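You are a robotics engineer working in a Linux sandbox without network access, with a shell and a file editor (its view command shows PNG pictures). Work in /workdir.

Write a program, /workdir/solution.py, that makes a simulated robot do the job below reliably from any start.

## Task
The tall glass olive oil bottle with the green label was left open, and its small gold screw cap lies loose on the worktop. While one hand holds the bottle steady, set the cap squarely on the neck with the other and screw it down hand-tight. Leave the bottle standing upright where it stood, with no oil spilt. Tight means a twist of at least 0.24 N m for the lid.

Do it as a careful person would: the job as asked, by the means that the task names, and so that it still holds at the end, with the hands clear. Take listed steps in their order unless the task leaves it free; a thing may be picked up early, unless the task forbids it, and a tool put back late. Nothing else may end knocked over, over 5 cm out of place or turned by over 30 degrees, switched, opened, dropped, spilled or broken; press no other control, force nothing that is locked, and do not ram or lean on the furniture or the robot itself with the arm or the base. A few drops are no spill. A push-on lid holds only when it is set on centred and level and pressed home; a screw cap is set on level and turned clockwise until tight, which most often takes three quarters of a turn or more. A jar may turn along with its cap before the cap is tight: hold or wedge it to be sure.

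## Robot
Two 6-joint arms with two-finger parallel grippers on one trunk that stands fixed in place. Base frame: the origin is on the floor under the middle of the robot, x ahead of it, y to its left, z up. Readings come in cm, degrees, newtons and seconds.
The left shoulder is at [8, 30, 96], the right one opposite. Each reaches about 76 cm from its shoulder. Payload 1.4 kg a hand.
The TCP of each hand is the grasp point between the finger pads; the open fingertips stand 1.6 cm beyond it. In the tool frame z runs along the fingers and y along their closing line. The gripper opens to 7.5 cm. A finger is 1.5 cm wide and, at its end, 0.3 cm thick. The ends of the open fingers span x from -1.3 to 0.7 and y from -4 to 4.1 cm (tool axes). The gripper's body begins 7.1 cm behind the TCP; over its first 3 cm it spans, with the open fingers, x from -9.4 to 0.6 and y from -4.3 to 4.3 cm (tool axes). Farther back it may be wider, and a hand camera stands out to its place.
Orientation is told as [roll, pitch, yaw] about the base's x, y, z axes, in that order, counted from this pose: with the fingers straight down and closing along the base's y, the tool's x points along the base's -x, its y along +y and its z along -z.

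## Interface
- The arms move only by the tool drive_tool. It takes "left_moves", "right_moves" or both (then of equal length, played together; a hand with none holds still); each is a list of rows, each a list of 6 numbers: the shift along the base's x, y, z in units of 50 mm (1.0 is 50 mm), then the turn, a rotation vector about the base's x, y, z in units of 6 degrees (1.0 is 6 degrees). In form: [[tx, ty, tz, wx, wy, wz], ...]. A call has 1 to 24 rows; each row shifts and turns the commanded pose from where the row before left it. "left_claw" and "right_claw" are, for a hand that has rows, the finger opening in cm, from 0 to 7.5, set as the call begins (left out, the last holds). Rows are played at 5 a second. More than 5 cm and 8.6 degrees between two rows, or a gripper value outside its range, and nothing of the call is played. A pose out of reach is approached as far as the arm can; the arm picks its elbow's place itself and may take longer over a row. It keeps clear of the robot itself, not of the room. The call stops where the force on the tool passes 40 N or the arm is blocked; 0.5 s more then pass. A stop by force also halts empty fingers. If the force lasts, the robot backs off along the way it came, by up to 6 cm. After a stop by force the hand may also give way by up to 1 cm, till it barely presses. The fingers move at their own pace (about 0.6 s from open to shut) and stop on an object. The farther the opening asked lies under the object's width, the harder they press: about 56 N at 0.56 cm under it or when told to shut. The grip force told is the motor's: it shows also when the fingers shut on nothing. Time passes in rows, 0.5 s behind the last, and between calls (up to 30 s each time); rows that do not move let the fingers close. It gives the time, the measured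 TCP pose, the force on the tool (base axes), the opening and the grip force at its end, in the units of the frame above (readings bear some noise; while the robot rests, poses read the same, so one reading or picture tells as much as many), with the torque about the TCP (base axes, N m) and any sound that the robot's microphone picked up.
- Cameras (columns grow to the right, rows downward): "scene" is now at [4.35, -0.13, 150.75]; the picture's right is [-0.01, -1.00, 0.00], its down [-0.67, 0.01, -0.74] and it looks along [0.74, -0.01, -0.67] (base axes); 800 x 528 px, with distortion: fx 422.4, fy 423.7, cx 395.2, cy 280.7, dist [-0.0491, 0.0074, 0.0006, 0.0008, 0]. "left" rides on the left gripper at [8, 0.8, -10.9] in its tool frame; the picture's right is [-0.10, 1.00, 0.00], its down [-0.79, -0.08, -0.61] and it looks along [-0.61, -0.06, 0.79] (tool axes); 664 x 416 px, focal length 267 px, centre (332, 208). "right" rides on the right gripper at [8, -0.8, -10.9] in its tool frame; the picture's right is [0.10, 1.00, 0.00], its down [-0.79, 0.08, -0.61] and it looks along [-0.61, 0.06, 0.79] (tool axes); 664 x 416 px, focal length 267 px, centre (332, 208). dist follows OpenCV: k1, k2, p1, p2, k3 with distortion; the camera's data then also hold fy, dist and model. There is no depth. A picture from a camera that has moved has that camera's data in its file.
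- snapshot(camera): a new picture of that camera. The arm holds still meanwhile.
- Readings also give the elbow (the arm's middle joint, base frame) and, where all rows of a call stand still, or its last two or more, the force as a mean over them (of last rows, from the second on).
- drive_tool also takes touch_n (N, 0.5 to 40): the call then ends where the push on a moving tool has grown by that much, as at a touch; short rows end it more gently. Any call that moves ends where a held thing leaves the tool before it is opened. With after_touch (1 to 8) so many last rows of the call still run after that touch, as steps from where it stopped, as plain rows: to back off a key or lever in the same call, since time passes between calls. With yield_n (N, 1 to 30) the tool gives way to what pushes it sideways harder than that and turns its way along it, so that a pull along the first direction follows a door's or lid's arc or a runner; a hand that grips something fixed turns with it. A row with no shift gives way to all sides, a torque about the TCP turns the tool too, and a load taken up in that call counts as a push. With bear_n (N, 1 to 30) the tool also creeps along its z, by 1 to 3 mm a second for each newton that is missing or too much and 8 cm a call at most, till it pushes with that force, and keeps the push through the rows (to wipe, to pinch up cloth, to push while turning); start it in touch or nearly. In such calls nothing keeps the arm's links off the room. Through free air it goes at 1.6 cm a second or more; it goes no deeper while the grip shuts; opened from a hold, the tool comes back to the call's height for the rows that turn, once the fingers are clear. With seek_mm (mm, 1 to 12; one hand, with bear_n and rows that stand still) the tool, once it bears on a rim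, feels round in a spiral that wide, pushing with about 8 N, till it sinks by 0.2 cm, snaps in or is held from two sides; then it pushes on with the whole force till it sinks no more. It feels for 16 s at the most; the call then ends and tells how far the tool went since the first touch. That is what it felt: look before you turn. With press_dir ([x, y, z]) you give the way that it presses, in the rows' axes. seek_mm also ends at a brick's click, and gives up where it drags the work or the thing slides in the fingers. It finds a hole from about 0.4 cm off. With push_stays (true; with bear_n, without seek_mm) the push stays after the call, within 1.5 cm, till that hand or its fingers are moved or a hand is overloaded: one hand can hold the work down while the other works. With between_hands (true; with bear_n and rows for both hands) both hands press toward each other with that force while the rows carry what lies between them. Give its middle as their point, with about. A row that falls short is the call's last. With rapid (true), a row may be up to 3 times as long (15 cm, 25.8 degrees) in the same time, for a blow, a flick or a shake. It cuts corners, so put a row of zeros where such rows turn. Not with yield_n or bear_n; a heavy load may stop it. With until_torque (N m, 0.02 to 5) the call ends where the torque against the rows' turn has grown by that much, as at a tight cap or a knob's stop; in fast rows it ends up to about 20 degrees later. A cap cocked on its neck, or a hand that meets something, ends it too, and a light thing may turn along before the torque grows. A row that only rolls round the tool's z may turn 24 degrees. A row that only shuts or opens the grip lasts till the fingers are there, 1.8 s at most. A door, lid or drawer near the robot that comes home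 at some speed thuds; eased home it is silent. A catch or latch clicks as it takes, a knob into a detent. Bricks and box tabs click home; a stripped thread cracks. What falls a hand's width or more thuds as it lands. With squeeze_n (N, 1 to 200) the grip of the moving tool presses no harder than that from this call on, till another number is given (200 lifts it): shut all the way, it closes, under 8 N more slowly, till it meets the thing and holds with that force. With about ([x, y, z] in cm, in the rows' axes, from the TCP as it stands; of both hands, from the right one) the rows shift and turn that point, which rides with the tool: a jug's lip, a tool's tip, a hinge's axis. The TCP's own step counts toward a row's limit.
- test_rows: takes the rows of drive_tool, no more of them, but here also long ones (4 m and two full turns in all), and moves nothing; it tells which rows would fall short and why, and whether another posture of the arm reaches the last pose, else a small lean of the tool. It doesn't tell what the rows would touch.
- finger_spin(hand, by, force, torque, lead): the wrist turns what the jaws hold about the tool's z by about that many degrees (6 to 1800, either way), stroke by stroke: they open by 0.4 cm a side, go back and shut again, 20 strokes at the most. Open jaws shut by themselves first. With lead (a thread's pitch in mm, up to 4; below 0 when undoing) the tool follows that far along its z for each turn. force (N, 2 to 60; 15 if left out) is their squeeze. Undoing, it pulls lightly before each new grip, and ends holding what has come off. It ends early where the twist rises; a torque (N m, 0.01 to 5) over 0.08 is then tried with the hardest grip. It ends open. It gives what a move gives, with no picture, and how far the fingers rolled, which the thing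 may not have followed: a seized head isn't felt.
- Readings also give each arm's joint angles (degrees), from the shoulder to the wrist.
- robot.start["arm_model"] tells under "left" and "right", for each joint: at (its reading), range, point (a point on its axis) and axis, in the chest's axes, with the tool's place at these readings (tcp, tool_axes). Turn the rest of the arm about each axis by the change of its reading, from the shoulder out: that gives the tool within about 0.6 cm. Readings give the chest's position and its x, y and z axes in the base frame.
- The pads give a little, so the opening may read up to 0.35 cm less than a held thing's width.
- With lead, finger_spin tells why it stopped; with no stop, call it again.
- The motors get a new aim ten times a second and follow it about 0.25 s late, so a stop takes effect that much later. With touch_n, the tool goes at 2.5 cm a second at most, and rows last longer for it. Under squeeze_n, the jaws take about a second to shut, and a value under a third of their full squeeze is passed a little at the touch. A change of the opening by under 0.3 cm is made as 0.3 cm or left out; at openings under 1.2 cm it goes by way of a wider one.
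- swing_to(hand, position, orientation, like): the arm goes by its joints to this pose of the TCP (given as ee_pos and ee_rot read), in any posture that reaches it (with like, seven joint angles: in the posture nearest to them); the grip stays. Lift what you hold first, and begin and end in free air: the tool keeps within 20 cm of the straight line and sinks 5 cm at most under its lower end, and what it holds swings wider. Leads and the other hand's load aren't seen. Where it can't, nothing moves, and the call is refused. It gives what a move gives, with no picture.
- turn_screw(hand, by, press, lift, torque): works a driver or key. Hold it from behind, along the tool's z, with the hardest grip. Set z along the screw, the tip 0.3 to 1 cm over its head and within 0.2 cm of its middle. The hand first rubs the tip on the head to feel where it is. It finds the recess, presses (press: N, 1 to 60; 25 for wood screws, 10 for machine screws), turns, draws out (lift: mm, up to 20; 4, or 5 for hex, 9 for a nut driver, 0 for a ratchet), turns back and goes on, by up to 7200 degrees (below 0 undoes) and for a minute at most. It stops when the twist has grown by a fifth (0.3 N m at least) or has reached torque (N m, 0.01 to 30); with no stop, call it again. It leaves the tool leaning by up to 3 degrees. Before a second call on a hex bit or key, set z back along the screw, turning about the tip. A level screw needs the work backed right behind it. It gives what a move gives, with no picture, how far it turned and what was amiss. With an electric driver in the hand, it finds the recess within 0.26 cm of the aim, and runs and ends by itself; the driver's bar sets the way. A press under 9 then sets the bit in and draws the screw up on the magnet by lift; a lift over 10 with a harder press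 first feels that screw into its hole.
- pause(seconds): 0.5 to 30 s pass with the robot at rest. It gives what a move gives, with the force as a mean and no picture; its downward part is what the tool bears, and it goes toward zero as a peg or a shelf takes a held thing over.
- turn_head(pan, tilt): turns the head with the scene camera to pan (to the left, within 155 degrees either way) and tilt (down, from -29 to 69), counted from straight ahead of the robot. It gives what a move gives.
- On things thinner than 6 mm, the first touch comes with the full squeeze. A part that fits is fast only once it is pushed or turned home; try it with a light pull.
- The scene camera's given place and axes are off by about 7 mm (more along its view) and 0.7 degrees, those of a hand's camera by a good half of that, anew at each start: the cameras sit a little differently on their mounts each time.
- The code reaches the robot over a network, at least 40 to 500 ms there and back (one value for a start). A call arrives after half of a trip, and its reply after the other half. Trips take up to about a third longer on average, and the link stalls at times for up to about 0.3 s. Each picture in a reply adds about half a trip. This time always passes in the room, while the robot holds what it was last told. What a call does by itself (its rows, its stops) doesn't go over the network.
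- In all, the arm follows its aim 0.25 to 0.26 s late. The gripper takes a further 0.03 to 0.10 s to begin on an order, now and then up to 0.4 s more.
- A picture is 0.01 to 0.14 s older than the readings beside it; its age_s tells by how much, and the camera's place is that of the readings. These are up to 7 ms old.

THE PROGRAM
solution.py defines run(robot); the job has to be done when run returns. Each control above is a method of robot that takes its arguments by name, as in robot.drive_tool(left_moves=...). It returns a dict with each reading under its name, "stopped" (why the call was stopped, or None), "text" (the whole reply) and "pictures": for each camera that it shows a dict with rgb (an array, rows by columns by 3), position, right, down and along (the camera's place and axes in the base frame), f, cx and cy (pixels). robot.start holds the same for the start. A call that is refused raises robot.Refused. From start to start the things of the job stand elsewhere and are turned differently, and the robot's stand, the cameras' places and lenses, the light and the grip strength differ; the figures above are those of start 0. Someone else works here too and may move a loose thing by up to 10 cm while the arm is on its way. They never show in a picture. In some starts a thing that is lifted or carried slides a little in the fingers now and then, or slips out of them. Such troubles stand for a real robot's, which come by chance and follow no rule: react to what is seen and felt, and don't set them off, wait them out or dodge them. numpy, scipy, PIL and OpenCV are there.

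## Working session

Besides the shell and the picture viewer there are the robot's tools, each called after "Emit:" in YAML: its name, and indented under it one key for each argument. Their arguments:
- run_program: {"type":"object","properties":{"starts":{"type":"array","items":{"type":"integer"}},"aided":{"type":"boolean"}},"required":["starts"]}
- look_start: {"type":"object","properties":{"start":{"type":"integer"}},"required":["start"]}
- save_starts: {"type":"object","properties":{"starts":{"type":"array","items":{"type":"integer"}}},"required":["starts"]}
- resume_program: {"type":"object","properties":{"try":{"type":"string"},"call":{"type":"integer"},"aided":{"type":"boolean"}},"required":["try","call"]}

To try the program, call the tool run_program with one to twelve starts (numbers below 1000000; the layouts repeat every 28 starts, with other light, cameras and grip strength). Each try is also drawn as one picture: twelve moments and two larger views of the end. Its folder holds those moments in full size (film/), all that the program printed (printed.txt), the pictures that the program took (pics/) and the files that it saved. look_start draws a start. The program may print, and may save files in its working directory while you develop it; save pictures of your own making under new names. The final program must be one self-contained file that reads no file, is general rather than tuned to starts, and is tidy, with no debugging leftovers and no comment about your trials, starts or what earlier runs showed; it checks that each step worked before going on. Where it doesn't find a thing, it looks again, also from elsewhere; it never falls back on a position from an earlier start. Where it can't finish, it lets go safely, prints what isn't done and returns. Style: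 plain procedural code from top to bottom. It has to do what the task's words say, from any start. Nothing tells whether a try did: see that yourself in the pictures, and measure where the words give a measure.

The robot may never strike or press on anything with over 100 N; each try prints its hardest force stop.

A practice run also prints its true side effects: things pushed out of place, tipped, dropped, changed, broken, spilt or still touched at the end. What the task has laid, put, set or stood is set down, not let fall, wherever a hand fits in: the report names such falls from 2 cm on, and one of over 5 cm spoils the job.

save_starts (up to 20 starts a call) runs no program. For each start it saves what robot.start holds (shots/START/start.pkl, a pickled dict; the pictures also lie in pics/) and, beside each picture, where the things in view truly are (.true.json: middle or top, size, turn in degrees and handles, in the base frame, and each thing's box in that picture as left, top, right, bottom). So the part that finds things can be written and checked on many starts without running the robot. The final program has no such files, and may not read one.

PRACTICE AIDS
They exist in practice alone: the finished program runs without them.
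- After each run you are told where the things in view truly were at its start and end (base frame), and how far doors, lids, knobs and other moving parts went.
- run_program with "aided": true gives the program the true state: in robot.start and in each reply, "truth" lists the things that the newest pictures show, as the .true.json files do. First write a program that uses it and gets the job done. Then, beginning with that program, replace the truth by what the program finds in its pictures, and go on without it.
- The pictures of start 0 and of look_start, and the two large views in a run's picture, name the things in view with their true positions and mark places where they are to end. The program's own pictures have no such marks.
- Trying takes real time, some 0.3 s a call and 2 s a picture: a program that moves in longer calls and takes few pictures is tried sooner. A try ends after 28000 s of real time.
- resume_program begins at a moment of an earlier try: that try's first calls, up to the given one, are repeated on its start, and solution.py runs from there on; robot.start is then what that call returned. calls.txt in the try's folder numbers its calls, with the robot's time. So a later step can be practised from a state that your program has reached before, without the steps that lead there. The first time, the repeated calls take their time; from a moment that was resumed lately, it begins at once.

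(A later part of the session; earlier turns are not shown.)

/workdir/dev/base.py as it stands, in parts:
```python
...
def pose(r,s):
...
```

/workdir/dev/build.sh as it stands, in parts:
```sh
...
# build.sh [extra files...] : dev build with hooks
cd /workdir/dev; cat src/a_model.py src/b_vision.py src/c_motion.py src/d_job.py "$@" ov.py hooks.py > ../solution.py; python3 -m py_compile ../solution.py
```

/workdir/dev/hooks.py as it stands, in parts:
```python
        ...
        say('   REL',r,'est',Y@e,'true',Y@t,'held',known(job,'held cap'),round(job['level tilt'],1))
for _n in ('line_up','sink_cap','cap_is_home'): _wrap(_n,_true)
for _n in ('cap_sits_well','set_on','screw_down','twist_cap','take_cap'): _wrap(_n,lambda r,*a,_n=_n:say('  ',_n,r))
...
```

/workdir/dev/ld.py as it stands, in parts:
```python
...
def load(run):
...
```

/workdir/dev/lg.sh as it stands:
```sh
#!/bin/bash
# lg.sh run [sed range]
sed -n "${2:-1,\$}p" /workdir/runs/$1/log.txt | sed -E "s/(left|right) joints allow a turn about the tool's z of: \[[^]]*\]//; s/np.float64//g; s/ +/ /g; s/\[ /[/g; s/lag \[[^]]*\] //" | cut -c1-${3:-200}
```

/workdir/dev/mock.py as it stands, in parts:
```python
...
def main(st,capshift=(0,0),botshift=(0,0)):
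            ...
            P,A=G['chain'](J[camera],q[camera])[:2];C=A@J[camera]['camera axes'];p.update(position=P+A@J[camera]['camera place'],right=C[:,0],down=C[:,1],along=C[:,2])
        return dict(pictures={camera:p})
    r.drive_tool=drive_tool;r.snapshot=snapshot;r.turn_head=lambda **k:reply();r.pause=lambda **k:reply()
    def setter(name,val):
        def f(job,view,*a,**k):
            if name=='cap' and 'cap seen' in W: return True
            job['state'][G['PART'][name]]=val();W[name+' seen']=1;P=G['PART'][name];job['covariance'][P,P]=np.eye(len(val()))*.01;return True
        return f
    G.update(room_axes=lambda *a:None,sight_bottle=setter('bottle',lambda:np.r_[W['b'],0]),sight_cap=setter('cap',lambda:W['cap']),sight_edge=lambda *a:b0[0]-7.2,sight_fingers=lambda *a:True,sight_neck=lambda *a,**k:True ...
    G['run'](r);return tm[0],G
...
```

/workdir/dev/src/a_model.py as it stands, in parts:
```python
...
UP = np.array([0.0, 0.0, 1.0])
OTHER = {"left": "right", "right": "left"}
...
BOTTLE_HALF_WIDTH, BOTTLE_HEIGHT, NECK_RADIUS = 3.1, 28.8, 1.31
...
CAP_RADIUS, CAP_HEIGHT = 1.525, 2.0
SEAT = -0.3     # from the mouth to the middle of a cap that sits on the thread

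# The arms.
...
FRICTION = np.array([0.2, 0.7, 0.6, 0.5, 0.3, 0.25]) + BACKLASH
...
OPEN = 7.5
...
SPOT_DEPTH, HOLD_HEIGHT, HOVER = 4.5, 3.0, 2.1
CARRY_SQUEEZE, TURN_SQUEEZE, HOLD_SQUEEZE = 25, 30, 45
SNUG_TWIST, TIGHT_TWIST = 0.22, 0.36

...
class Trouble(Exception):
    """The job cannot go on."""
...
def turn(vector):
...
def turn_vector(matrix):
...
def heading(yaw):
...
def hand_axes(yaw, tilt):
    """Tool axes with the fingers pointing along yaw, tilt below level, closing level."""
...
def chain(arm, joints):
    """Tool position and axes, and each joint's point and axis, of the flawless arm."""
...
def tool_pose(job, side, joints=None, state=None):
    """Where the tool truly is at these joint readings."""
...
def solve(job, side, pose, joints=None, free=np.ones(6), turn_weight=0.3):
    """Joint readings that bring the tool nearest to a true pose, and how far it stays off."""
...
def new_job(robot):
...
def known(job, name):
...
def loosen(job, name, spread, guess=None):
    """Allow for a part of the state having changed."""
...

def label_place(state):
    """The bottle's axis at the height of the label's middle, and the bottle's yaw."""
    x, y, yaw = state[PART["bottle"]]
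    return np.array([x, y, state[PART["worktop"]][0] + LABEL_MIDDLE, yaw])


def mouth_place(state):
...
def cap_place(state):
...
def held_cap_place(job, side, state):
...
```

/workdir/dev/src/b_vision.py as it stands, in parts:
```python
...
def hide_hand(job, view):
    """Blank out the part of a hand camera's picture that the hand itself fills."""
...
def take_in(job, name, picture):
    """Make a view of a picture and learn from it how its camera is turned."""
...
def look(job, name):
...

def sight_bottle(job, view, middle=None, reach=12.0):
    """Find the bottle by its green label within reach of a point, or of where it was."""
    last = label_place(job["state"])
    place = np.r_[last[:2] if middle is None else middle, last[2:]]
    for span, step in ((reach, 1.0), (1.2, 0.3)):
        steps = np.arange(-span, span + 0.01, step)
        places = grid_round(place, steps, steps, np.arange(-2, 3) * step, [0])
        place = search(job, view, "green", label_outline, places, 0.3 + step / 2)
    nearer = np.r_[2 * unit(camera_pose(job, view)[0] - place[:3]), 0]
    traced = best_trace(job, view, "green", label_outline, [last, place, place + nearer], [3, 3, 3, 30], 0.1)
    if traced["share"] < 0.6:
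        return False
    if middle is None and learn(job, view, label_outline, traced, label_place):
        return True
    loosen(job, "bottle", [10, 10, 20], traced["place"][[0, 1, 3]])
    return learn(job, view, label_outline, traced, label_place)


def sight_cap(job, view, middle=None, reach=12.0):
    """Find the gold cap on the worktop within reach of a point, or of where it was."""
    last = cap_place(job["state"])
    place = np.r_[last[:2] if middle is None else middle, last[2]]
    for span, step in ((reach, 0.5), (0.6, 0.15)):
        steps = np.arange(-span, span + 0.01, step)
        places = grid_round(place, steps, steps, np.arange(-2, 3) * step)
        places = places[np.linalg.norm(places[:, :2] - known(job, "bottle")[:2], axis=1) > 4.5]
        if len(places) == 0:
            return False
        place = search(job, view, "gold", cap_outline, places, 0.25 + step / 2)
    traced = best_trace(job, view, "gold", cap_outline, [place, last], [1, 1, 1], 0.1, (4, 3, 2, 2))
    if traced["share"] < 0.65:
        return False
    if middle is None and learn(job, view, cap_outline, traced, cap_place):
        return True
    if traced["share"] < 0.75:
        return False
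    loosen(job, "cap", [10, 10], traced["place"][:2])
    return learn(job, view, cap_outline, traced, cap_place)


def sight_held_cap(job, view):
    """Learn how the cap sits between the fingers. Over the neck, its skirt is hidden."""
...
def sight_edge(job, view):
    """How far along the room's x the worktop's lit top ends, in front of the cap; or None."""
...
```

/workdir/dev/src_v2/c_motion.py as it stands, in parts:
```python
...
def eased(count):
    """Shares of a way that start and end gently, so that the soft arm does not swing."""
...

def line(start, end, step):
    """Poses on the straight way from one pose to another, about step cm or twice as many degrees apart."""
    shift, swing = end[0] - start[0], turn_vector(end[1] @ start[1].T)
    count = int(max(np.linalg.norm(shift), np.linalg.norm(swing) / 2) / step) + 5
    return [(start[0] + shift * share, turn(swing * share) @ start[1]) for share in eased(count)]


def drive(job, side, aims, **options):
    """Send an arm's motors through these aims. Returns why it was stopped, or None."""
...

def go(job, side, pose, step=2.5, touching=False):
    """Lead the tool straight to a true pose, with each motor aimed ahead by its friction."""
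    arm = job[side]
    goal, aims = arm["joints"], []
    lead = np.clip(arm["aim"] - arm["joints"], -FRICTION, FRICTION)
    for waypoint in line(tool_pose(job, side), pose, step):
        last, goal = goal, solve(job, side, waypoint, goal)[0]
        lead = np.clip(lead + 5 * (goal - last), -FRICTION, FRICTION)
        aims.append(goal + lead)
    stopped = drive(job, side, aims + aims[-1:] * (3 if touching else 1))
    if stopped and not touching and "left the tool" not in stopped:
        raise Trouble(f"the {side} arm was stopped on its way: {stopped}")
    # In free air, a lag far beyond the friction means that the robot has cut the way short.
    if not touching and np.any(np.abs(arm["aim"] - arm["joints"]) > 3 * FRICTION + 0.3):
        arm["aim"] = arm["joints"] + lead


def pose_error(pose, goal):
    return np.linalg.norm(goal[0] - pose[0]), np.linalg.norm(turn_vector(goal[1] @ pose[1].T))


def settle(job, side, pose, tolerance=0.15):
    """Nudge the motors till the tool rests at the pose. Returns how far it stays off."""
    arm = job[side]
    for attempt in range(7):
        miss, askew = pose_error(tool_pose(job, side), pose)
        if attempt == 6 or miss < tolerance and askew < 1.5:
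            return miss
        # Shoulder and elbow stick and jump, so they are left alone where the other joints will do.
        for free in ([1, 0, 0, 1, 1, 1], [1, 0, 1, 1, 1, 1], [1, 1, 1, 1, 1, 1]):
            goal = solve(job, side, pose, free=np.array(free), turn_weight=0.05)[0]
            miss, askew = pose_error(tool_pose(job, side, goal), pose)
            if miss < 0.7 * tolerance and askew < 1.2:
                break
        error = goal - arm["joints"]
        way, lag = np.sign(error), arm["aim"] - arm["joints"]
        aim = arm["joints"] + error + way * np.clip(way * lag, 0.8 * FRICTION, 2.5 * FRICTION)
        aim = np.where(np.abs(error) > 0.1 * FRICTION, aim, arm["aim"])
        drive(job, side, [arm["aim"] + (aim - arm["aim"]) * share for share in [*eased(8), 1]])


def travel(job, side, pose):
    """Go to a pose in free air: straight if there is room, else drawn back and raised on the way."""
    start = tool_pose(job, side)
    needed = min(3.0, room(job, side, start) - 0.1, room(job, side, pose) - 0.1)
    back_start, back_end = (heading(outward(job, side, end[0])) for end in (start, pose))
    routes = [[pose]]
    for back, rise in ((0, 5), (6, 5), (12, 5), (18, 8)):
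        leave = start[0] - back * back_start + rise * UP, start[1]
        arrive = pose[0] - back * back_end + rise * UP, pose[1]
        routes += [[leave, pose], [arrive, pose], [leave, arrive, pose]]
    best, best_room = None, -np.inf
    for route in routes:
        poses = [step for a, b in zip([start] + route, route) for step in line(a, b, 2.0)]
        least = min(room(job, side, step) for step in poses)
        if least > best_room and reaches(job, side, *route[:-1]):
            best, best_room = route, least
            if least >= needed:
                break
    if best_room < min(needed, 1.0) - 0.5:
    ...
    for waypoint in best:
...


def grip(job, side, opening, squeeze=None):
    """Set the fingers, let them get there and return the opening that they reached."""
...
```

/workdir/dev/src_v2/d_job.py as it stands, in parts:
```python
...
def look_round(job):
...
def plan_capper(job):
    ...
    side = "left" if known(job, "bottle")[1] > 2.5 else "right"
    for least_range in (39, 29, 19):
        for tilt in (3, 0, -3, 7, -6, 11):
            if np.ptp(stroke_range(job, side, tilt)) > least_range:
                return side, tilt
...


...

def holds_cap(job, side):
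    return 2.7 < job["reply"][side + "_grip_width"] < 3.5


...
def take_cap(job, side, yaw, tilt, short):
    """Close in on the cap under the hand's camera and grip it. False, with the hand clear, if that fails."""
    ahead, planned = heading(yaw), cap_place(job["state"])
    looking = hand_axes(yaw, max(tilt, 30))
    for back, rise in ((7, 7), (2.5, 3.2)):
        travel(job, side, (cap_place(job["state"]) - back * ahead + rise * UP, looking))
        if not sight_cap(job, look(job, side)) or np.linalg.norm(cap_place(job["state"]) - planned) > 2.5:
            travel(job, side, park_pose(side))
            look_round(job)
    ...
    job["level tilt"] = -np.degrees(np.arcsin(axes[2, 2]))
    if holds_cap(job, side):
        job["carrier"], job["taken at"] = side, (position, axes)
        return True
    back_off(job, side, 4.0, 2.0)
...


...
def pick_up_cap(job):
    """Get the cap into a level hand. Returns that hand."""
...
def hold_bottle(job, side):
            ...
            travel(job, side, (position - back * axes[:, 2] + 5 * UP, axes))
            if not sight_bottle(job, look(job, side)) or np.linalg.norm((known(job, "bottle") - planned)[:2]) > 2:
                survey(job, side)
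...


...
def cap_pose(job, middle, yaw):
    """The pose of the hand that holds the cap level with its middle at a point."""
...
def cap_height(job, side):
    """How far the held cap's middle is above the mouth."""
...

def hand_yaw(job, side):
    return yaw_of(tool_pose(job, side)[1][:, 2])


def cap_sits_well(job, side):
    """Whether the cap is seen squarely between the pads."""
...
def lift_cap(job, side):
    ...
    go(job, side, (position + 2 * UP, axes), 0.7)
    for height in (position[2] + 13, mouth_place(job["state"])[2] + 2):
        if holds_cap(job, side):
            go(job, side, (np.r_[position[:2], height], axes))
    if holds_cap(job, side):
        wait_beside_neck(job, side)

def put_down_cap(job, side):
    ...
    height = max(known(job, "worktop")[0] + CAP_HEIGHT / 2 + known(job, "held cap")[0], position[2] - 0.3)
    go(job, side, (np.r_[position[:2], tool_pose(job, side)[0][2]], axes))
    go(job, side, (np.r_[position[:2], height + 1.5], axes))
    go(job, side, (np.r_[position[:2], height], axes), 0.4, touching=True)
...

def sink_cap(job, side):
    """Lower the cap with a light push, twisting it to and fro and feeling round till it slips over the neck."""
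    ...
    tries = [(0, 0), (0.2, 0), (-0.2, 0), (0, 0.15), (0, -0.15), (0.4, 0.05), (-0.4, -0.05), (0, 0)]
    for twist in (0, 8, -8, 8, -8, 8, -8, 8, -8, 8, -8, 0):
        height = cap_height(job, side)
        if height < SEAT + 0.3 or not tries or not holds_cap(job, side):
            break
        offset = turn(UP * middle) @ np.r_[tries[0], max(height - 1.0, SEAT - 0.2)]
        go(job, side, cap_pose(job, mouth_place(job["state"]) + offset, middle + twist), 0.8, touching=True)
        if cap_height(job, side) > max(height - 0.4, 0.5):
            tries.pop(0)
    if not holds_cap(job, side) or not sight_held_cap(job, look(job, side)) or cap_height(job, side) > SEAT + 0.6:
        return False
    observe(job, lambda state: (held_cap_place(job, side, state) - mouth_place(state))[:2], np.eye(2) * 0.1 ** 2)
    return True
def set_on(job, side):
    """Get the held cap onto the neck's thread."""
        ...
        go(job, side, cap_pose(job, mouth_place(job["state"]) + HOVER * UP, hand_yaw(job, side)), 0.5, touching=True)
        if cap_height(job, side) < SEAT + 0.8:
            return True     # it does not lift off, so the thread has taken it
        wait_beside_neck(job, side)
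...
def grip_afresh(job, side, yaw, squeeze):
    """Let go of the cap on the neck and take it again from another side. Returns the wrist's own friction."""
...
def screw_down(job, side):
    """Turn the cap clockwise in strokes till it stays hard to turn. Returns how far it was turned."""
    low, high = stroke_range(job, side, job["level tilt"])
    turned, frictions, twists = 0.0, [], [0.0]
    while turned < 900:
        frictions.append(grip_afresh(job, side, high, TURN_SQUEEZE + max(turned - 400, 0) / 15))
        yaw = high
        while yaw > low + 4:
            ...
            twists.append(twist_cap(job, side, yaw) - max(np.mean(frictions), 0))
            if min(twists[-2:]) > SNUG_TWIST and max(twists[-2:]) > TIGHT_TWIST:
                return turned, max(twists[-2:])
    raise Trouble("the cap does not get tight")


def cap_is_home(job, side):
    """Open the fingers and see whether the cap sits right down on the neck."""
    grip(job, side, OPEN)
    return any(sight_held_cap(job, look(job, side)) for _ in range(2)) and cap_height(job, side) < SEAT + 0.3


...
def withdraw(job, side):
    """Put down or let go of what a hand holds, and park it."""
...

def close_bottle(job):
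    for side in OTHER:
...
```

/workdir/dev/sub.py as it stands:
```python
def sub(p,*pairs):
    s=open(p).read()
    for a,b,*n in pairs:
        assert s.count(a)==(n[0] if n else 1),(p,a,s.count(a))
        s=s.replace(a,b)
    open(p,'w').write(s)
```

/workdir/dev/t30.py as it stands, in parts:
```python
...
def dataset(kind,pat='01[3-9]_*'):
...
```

```bash
cd /workdir/dev; python3 - <<'E'
from sub import sub
sub('src/a_model.py',('TURN_SQUEEZE, HOLD_SQUEEZE = 25, 30, 45','TURN_SQUEEZE, HOLD_SQUEEZE = 25, 34, 45'),('SNUG_TWIST, TIGHT_TWIST = 0.22, 0.36','SNUG_TWIST, TIGHT_TWIST = 0.22, 0.34'),
('''SEAT = -0.3     # from the mouth to the middle of a cap that sits on the thread
''','''SEAT, RIM = -0.3, 1.0   # from the mouth to the middle of a cap that sits on the thread, or stands on the rim
'''))
sub('src/c_motion.py',
('''def line(start, end, step):
    """Poses on the straight way from one pose to another, about step cm or twice as many degrees apart."""
    shift, swing = end[0] - start[0], turn_vector(end[1] @ start[1].T)
    count = int(max(np.linalg.norm(shift), np.linalg.norm(swing) / 2) / step) + 5
    return [(start[0] + shift * share, turn(swing * share) @ start[1]) for share in eased(count)]
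''','''def pose_error(pose, goal):
    return np.linalg.norm(goal[0] - pose[0]), np.linalg.norm(turn_vector(goal[1] @ pose[1].T))


def way_length(start, end):
    """The length of a way, with two degrees counted as a centimetre."""
    distance, angle = pose_error(start, end)
    return max(distance, angle / 2)


def line(start, end):
    """Poses on the straight way from one pose to another."""
    shift, swing = end[0] - start[0], turn_vector(end[1] @ start[1].T)
    shares = np.linspace(0, 1, int(way_length(start, end) / 1.5) + 3)[1:]
    return [(start[0] + shift * share, turn(swing * share) @ start[1]) for share in shares]


def joint_path(job, side, pose, step):
    """Joint readings on the straight way to a pose, about step apart and closer where a joint would race."""
    goals = [job[side]["joints"]]
    for waypoint in line(tool_pose(job, side), pose):
        goals.append(solve(job, side, waypoint, goals[-1])[0])
    poses = [chain(job[side], goal)[:2] for goal in goals]
    lengths = np.maximum([way_length(*pair) for pair in zip(poses, poses[1:])],
                         np.abs(np.diff(goals, axis=0)).max(axis=1) / 2.5)
    marks = np.r_[0, np.cumsum(lengths + 1e-6)]
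    stops = marks[-1] * eased(int(marks[-1] / step) + 5)
    return np.array([np.interp(stops, marks, joint) for joint in np.transpose(goals)]).T
'''),
('''    goal, aims = arm["joints"], []
    lead = np.clip(arm["aim"] - arm["joints"], -FRICTION, FRICTION)
    for waypoint in line(tool_pose(job, side), pose, step):
        last, goal = goal, solve(job, side, waypoint, goal)[0]
        lead = np.clip(lead + 5 * (goal - last), -FRICTION, FRICTION)
        aims.append(goal + lead)
''','''    last, aims = arm["joints"], []
    lead = np.clip(arm["aim"] - arm["joints"], -FRICTION, FRICTION)
    for goal in joint_path(job, side, pose, step):
        last, lead = goal, np.clip(lead + 5 * (goal - last), -FRICTION, FRICTION)
        aims.append(goal + lead)
'''),
('''    # In free air, a lag far beyond the friction means that the robot has cut the way short.
    if not touching and np.any(np.abs(arm["aim"] - arm["joints"]) > 3 * FRICTION + 0.3):
        arm["aim"] = arm["joints"] + lead


def pose_error(pose, goal):
    return np.linalg.norm(goal[0] - pose[0]), np.linalg.norm(turn_vector(goal[1] @ pose[1].T))
''','''    # In free air, a lag that lasts means that the robot has cut the way short.
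    if not touching and lags(arm):
        drive(job, side, [arm["aim"]] * 10)
        if lags(arm):
            arm["aim"] = arm["joints"] + lead
'''),
('''def go(job''','''def lags(arm):
    return np.any(np.abs(arm["aim"] - arm["joints"]) > 3 * FRICTION + 0.3)


def go(job'''),
('line(a, b, 2.0)','line(a, b)'))
sub('src/b_vision.py',('''    if middle is None and learn(job, view, label_outline, traced, label_place):
        return True
''','''    if middle is None and learn(job, view, label_outline, traced, label_place):
        return True
    if traced["share"] < 0.7:
        return False
'''))
sub('src/d_job.py',
('''    for least_range in (39, 29, 19):
        for tilt in (3, 0, -3, 7, -6, 11):
''','''    for least_range in (39, 29, 19):
        for tilt in (3, 0, -3, 7, -6, 11) + ((-9,) if least_range < 20 else ()):
'''),
('''    ahead, planned = heading(yaw), cap_place(job["state"])
    looking = hand_axes(yaw, max(tilt, 30))
    for back, rise in ((7, 7), (2.5, 3.2)):
        travel(job, side, (cap_place(job["state"]) - back * ahead + rise * UP, looking))
        if not sight_cap(job, look(job, side)) or np.linalg.norm(cap_place(job["state"]) - planned) > 2.5:
''','''    ahead, cap, bottle = heading(yaw), known(job, "cap"), known(job, "bottle")
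    looking = hand_axes(yaw, max(tilt, 30))
    for back, rise in ((7, 7), (2.5, 3.2)):
        travel(job, side, (cap_place(job["state"]) - back * ahead + rise * UP, looking))
        view = look(job, side)
        sight_bottle(job, view)
        if not sight_cap(job, view) or has_moved(job, "cap", cap) or has_moved(job, "bottle", bottle):
'''),
('''def holds_cap(job''','''def has_moved(job, thing, earlier):
    return np.linalg.norm((known(job, thing) - earlier)[:2]) > 2.5


def holds_cap(job'''),
('''or np.linalg.norm((known(job, "bottle") - planned)[:2]) > 2:''','''or has_moved(job, "bottle", planned):'''),
('''    for height in (position[2] + 13, mouth_place(job["state"])[2] + 2):
        if holds_cap(job, side):
            go(job, side, (np.r_[position[:2], height], axes))
''','''    if holds_cap(job, side):
        go(job, side, (position + (BOTTLE_HEIGHT - 6) * UP, axes))
'''),
('''    go(job, side, (np.r_[position[:2], tool_pose(job, side)[0][2]], axes))
''','''    go(job, side, (np.r_[position[:2], min(tool_pose(job, side)[0][2], height + BOTTLE_HEIGHT - 6)], axes))
'''),
('''def hand_yaw(''','''def over_neck(job, side):
    """Whether the held cap is lower than it could be if it stood on the rim."""
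    return cap_height(job, side) < RIM - 0.45


def hand_yaw('''),
('''    for twist in (0, 8, -8, 8, -8, 8, -8, 8, -8, 8, -8, 0):
        height = cap_height(job, side)
        if height < SEAT + 0.3 or not tries or not holds_cap(job, side):
            break
''','''    for twist in (0, -8, 8, -8, 8, -8, 8, -8, 8, -8, 8, 0):
        height = cap_height(job, side)
        if over_neck(job, side) or not tries or not holds_cap(job, side):
            break
'''),
('''        if cap_height(job, side) > max(height - 0.4, 0.5):
            tries.pop(0)
    if not holds_cap(job, side) or not sight_held_cap(job, look(job, side)) or cap_height(job, side) > SEAT + 0.6:
        return False
''','''        if cap_height(job, side) > height - 0.4:
            tries.pop(0)
    if not holds_cap(job, side) or not over_neck(job, side):
        return False
    middle_of_cap = held_cap_place(job, side, job["state"])
    seat = np.r_[middle_of_cap[:2], mouth_place(job["state"])[2] + SEAT - 0.2]
    go(job, side, cap_pose(job, seat, hand_yaw(job, side) - 4), 0.8, touching=True)
    if not cap_is_down(job, side):
        return False
'''),
('''def sink_cap(''','''def cap_is_down(job, side):
    """Whether the held cap is seen to sit down over the neck."""
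    return any(sight_held_cap(job, look(job, side)) for _ in range(2)) and over_neck(job, side)


def sink_cap('''),
('''        if cap_height(job, side) < SEAT + 0.8:
''','''        if over_neck(job, side):
'''),
('''    turned, frictions, twists = 0.0, [], [0.0]
    while turned < 900:
        frictions.append(grip_afresh(job, side, high, TURN_SQUEEZE + max(turned - 400, 0) / 15))
''','''    turned, squeeze, frictions, twists = 0.0, TURN_SQUEEZE, [], [0.0]
    while turned < 900:
        frictions.append(grip_afresh(job, side, high, squeeze))
'''),
('''            if min(twists[-2:]) > SNUG_TWIST and max(twists[-2:]) > TIGHT_TWIST:
                return turned, max(twists[-2:])
    raise Trouble("the cap does not get tight")


def cap_is_home(job, side):
    """Open the fingers and see whether the cap sits right down on the neck."""
    grip(job, side, OPEN)
    return any(sight_held_cap(job, look(job, side)) for _ in range(2)) and cap_height(job, side) < SEAT + 0.3
''','''            if min(twists[-2:]) > SNUG_TWIST and np.mean(twists[-2:]) > TIGHT_TWIST:
                return turned, max(twists[-2:])
        if turned > 360 or twists[-2] > SNUG_TWIST:
            squeeze += 6    # the pads may be slipping
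    raise Trouble("the cap does not get tight")
'''))
s=open('src/d_job.py').read()
i=s.index('def close_bottle(job):')
s=s[:i]+'''def clear_hands(job):
    """Withdraw both hands. One that carries the cap goes last; else the upper one leaves first."""
    for side in sorted(OTHER, key=lambda side: (side == job["carrier"], -tool_pose(job, side)[0][2])):
        try:
            withdraw(job, side)
        except (Trouble, job["robot"].Refused) as trouble:
            print(f"The {side} hand stays where it is:", trouble)


def bring_cap_onto_neck(job):
    """Returns the hand that has set the cap on, while the other holds the bottle."""
    look_round(job)
    side = pick_up_cap(job)
    lift_cap(job, side)
    if not cap_sits_well(job, side):
        raise Trouble("the cap does not sit well in the fingers")
    hold_bottle(job, OTHER[side])
    if not set_on(job, side):
        raise Trouble("the cap does not go onto the neck")
    job["carrier"] = None
    return side


def close_bottle(job):
    for side in OTHER:
        take_in(job, side, job["robot"].start["pictures"][side])
    for attempts_left in reversed(range(5)):
        try:
            side = bring_cap_onto_neck(job)
            break
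        except Trouble as trouble:
            if attempts_left == 0:
                raise
            print("Starting afresh:", trouble)
            clear_hands(job)
    turned, twist = screw_down(job, side)
    if not cap_is_down(job, side):
        raise Trouble("the cap is not seen to sit right down on the neck")
    return turned, twist


def run(robot):
    job = new_job(robot)
    try:
        turned, twist = close_bottle(job)
        print(f"The cap was turned by {turned:.0f} degrees, up to a twist of {twist:.2f} N m.")
    except (Trouble, robot.Refused) as trouble:
        print("Not done:", trouble)
    clear_hands(job)
'''
open('src/d_job.py','w').write(s)
sub('hooks.py',("'cap_is_home'","'cap_is_down'"))
E
./build.sh; python3 mock.py 0 1 2 10 16 2>&1 | cut -c1-250
cat > t35.py <<'E'
exec(open('t30.py').read().split("\nif __name__")[0])
_bt=best_trace
def best_trace(*a): last['l']=_bt(*a);return last['l']
learn=lambda *a:True
for run,n,job,v,T in dataset('gold','016_*'):
    if int(n[1:])<9: continue
    hide_hand(job,v) if 0 else None
    b=np.array(T['olive oil bottle']['centre']);ok=sight_bottle(job,v);print(run[-3:],n,ok,round(last['l']['share'],2),(last['l']['place']-[b[0]+.5,b[1],101,0]).round(1),end=' | ' )
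E
python3 t35.py
```

```text
The cap was turned by 229 degrees, up to a twist of 0.50 N m.
0 220 plan_fetch ('left',) ('right', ((2.101763662970974), 30, 0.3)) ["plan_hold ('right',) (array([66.5, 10. , 94. ]), array([0., 0., 0.]))"]
The cap was turned by 269 degrees, up to a twist of 0.50 N m.
1 215 plan_fetch ('right',) ('right', ((11.491383113776028), 40, 0.3)) ["plan_hold ('left',) (array([56.5, -5. , 94. ]), array([0., 0., 0.]))"]
The cap was turned by 269 degrees, up to a twist of 0.50 N m.
2 222 plan_fetch ('left',) ('right', ((25.70166178476921), 45, 0.3)) ["plan_hold ('right',) (array([56.5, 10. , 94. ]), array([0., 0., 0.]))"]
The cap was turned by 249 degrees, up to a twist of 0.50 N m.
10 222 plan_fetch ('right',) ('right', ((9.762616365802803), 40, 0.3)) ["plan_hold ('left',) (array([66.5, -5. , 94. ]), array([0., 0., 0.]))"]
The cap was turned by 249 degrees, up to a twist of 0.50 N m.
16 224 plan_fetch ('right',) ('right', ((14.038350240227084), 40, 0.3)) ["plan_hold ('left',) (array([66.5,  0. , 94. ]), array([0., 0., 0.]))"]
100 #11 True 0.9 [-0.3 -0.4 -0.1 -1.3] | 100 #13 True 0.89 [-0.4 -0.6 -0.1 -0.8] | 100 #26 True 0.6 [ 8.   9.2 -1.6 19.6] | 100 #28 False 0.52 [ 8.8 12.9 -0.2 25.5] | 101 #11 True 0.65 [ 3.6  8.2 -2.6 13.9] | 101 #13 False 0.44 [ 3.5  9.6 -0.3 10.6] | 101 #27 False 0.58 [ 3.7  5.2 -0.5 12.6] | 101 #29 False 0.5 [ 6.   9.9 -0.2 21.9] | 103 #11 True 0.65 [ 3.9  8.3 -2.5 14.9] | 103 #13 False 0.58 [ 2.6  6.9 -1.1 10.3] | 103 #23 False 0.57 [ 4.2  4.6 -0.4  6.1] | 103 #25 False 0.5 [ 0.7  1.2 -0.   1.7] | 103 #87 True 1.0 [ 0.4  0.4 -0.3  2.5] | 103 #90 True 0.98 [-0.3 -0.3  0.1  0.1] | 103 #93 True 0.6 [ 4.3  4.6 -0.7  7.6] | 103 #95 False 0.5 [-0.5 -0.6 -0.1 -0.9] | 104 #11 True 0.87 [-0.2 -0.3  0.  -2.2] | 104 #13 True 0.9 [-0.1 -0.2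 -0.1 -1.1] | 104 #28 True 0.72 [-0.1 -0.1  0.  -2.5] | 104 #30 True 0.69 [-0.1  0.   0.  -0.1] | 105 #11 True 0.87 [-0.2 -0.6  0.  -2.1] | 105 #13 True 0.69 [-0.2 -0.5  0.1 -0.9] | 105 #32 True 0.63 [-0.3 -0.1 -0.1 -0.5] | 105 #34 True 0.64 [-0.3 -0.1  0.   0.4] | 106 #11 True 0.77 [-0.   0.9  0.9  2.4] | 106 #13 True 0.67 [ 1.3  3.5 -0.5  2.1] | 106 #25 True 0.62 [ 7.5  9.2 -0.9 19. ] | 106 #27 False 0.48 [ 7.7 11.7 -0.1 19.9] | 106 #97 True 0.98 [ 0.4  0.4 -0.4  1. ] | 106 #100 True 0.98 [-0.3 -0.3  0.   0. ] | 106 #103 False 0.57 [ 3.6  4.  -0.7  5.9] | 106 #105 False 0.47 [ 7.5 11.1 -0.1 19.7] | 107 #11 True 0.9 [-0.4 -0.4 -0.2 -1. ] | 107 #13 True 0.93 [-0.4 -0.4 -0.1 -0.3] | 107 #27 True 0.75 [-0.3 -0.3 -0.2 -3.3] | 107 #29 True 0.69 [-0.2 -0.1 -0.2  0.4] | 108 #11 True 0.93 [-0.3 -0.4 -0.1 -1.4] | 108 #13 True 0.91 [-0.2 -0.4 -0.1 -0.9] | 108 #23 True 0.7 [ 7.2  9.5 -1.3 24.8] | 108 #25 False 0.58 [ 6.8  9.5  0.3 13.3] | 109 #11 True 0.7 [ 4.2  7.9 -1.8 12. ] | 109 #13 True 0.95 [-0.3 -0.5 -0.  -0.6] | 109 #26 True 0.73 [-0.1  0.1  0.   0.2] | 109 #28 False 0.44 [ 8.8  2.6  0.2 -2. ] | 110 #11 True 0.9 [-0.2 -0.5 -0.1 -1.2] | 110 #13 True 0.93 [-0.1 -0.6 -0.1 -1. ] | 110 #27 True 0.8 [ 0.1 -0.1  0.  -2.6] | 110 #29 True 0.69 [ 0.2  0.1 -0.  -0.4] | 111 #10 True 0.97 [-0.   0.1  0.  -0.8] | 111 #13 True 0.85 [-1.2 -0.6  0.4  0.4] | 111 #15 True 0.98 [-0.8 -0.7  0.   0.6] | 111 #31 False 0.48 [ 6.4  0.1 -1.3  0.6] | 111 #33 False 0.12 [11.3 -3.5  2.3  0.3] | 
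```

```bash
cd /workdir/dev; python3 - <<'E'
from sub import sub
sub('src/b_vision.py',('''def sight_bottle(job, view, middle=None, reach=12.0):
    """Find the bottle by its green label within reach of a point, or of where it was."""
    last''','''def trace_label(job, view, middle=None, reach=12.0):
    last'''),
('''    traced = best_trace(job, view, "green", label_outline, [last, place, place + nearer], [3, 3, 3, 30], 0.1)
''','''    return best_trace(job, view, "green", label_outline, [last, place, place + nearer], [3, 3, 3, 30], 0.1)


def bottle_seen_elsewhere(job, view):
    traced = trace_label(job, view)
    return traced["share"] > 0.82 and has_moved(job, "bottle", traced["place"])


def sight_bottle(job, view, middle=None, reach=12.0):
    """Find the bottle by its green label within reach of a point, or of where it was."""
    traced = trace_label(job, view, middle, reach)
'''),('''    if traced["share"] < 0.7:
        return False
    loosen(job, "bottle"''','''    if traced["share"] < 0.75:
        return False
    loosen(job, "bottle"'''))
sub('src/d_job.py',('''def has_moved(job, thing, earlier):
    return np.linalg.norm((known(job, thing) - earlier)[:2]) > 2.5


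''',''),('''    ahead, cap, bottle = heading(yaw), known(job, "cap"), known(job, "bottle")
''','''    ahead, planned = heading(yaw), known(job, "cap")
'''),('''        sight_bottle(job, view)
        if not sight_cap(job, view) or has_moved(job, "cap", cap) or has_moved(job, "bottle", bottle):
''','''        if bottle_seen_elsewhere(job, view) or not sight_cap(job, view) or has_moved(job, "cap", planned):
'''))
sub('src/a_model.py',('''def label_place(''','''def has_moved(job, thing, place):
    return np.linalg.norm(known(job, thing)[:2] - place[:2]) > 2.5


def label_place('''))
sub('mock.py',("sight_edge=lambda","bottle_seen_elsewhere=lambda *a:False,sight_edge=lambda"))
E
cat > t1.py <<'E'
import pickle,sys,json,time
src=open('src/a_model.py').read()+open('src/b_vision.py').read()
exec(src)
np.set_printoptions(suppress=True,precision=2,linewidth=200)
class Fake: pass
last={}
_bt0=best_trace
def best_trace(*a,**k):
    t=_bt0(*a,**k);last['t']=t;return t
def truth_of(i):
    T=json.load(open(f'../shots/{i}/pics/000_scene.true.json'));T=T.get('things',T) if isinstance(T,dict) else T
    return {x['name']:x for x in T}
if __name__=='__main__':
  for i in range(40):
    r=Fake();r.start=pickle.load(open(f'../shots/{i}/start.pkl','rb'));job=new_job(r);t=time.time()
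    v=take_in(job,'scene',r.start['pictures']['scene']);T=truth_of(i);b=np.array(T['olive oil bottle']['centre'])
    ok=sight_bottle(job,v,[62,0],30);s1=last['t']['share'];ok2=sight_cap(job,v,known(job,'bottle')[:2],26);s2=last['t']['share']
    e=sight_edge(job,v) if ok2 else None
    print(i,int(ok),round(s1,2),int(ok2),round(s2,2),e and round(e-known(job,'cap')[0],1),round(time.time()-t,1),end=' | ')
E
python3 t1.py; ./build.sh; python3 mock.py 3 | cut -c1-100
```

```text
0 1 0.93 1 1.0 -9.6 1.7 | 1 1 0.8 1 1.0 -11.0 1.4 | 2 1 0.85 1 0.94 -10.4 1.4 | 3 1 0.78 1 1.0 -10.3 1.0 | 4 1 0.98 1 1.0 -10.1 1.2 | 5 1 0.88 1 1.0 -11.6 1.1 | 6 0 0.7 0 0.03 None 0.9 | 7 1 0.9 1 0.89 -14.7 1.0 | 8 1 0.8 1 1.0 -9.2 0.9 | 9 1 0.82 1 1.0 -11.1 1.1 | 10 1 0.85 1 1.0 -10.4 0.9 | 11 1 0.82 1 1.0 -9.5 1.1 | 12 1 0.82 1 1.0 -11.1 1.0 | 13 1 0.82 1 1.0 -10.6 1.1 | 14 1 0.92 1 0.97 -10.0 1.0 | 15 1 0.85 1 1.0 -9.3 1.0 | 16 1 0.83 1 1.0 -10.1 1.0 | 17 1 0.77 1 1.0 -10.4 1.0 | 18 1 0.78 1 1.0 -10.6 1.1 | 19 1 0.82 1 1.0 -9.6 1.0 | 20 0 0.7 0 0.0 None 1.0 | 21 1 0.93 1 0.94 -10.7 1.1 | 22 1 0.78 1 1.0 -10.9 1.0 | 23 1 0.85 1 1.0 -10.4 1.1 | 24 1 0.95 1 0.94 -10.4 1.0 | 25 1 0.87 1 1.0 -10.8 1.1 | 26 1 1.0 1 1.0 -10.7 1.0 | 27 1 0.9 1 1.0 -10.2 1.1 | 28 1 0.9 1 1.0 -9.1 1.0 | 29 1 0.95 1 0.97 -9.7 0.8 | 30 1 0.88 1 1.0 -9.8 1.1 | 31 1 0.95 1 0.92 -9.9 1.0 | 32 1 0.9 1 0.89 -9.4 1.2 | 33 0 0.7 0 0.0 None 1.0 | 34 1 0.75 1 1.0 -11.0 1.1 | 35 1 0.83 1 1.0 -11.3 0.9 | 36 1 0.88 1 1.0 -9.5 1.0 | 37 1 0.78 1 1.0 -10.7 0.8 | 38 1 0.83 1 1.0 -9.8 1.5 | 39 1 0.88 1 1.0 -9.6 1.3 | The cap was turned by 229 degrees, up to a twist of 0.50 N m.
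3 219 plan_fetch ('left',) ('right', ((8.174038433886142), 35, 0.3)) ["plan_hold ('right',) (array([
```

```bash
cd /workdir/dev; python3 - <<'E'
from sub import sub
sub('src/b_vision.py',('''    if traced["share"] < 0.75:
        return False
    loosen(job, "bottle"''','''    if traced["share"] < 0.75 and view["name"] != "scene":
        return False
    loosen(job, "bottle"'''))
E
python3 t1.py | tr '|' '\n' | awk '$2==1 && $4==1' | wc -l; ./build.sh; python3 mock.py 3 | cut -c1-60
cat > summ.sh <<'E'
#!/bin/bash
# summ.sh PREFIX : one block per run
for d in /workdir/runs/$1*; do r=$(basename $d); echo "== $r $(tr '\n' ' ' < $d/printed.txt | cut -c1-200)"; /workdir/dev/lg.sh $r '' 130 | grep -E "REL|learn False|take_cap False|cap_sits_well False" | sed -E 's/ held .*//' | cut -c1-80 | tr '\n' ';'; echo; done
E
chmod +x summ.sh
```

```text
40
The cap was turned by 229 degrees, up to a twist of 0.50 N m
3 219 plan_fetch ('left',) ('right', ((8.174038433886142), 3
```

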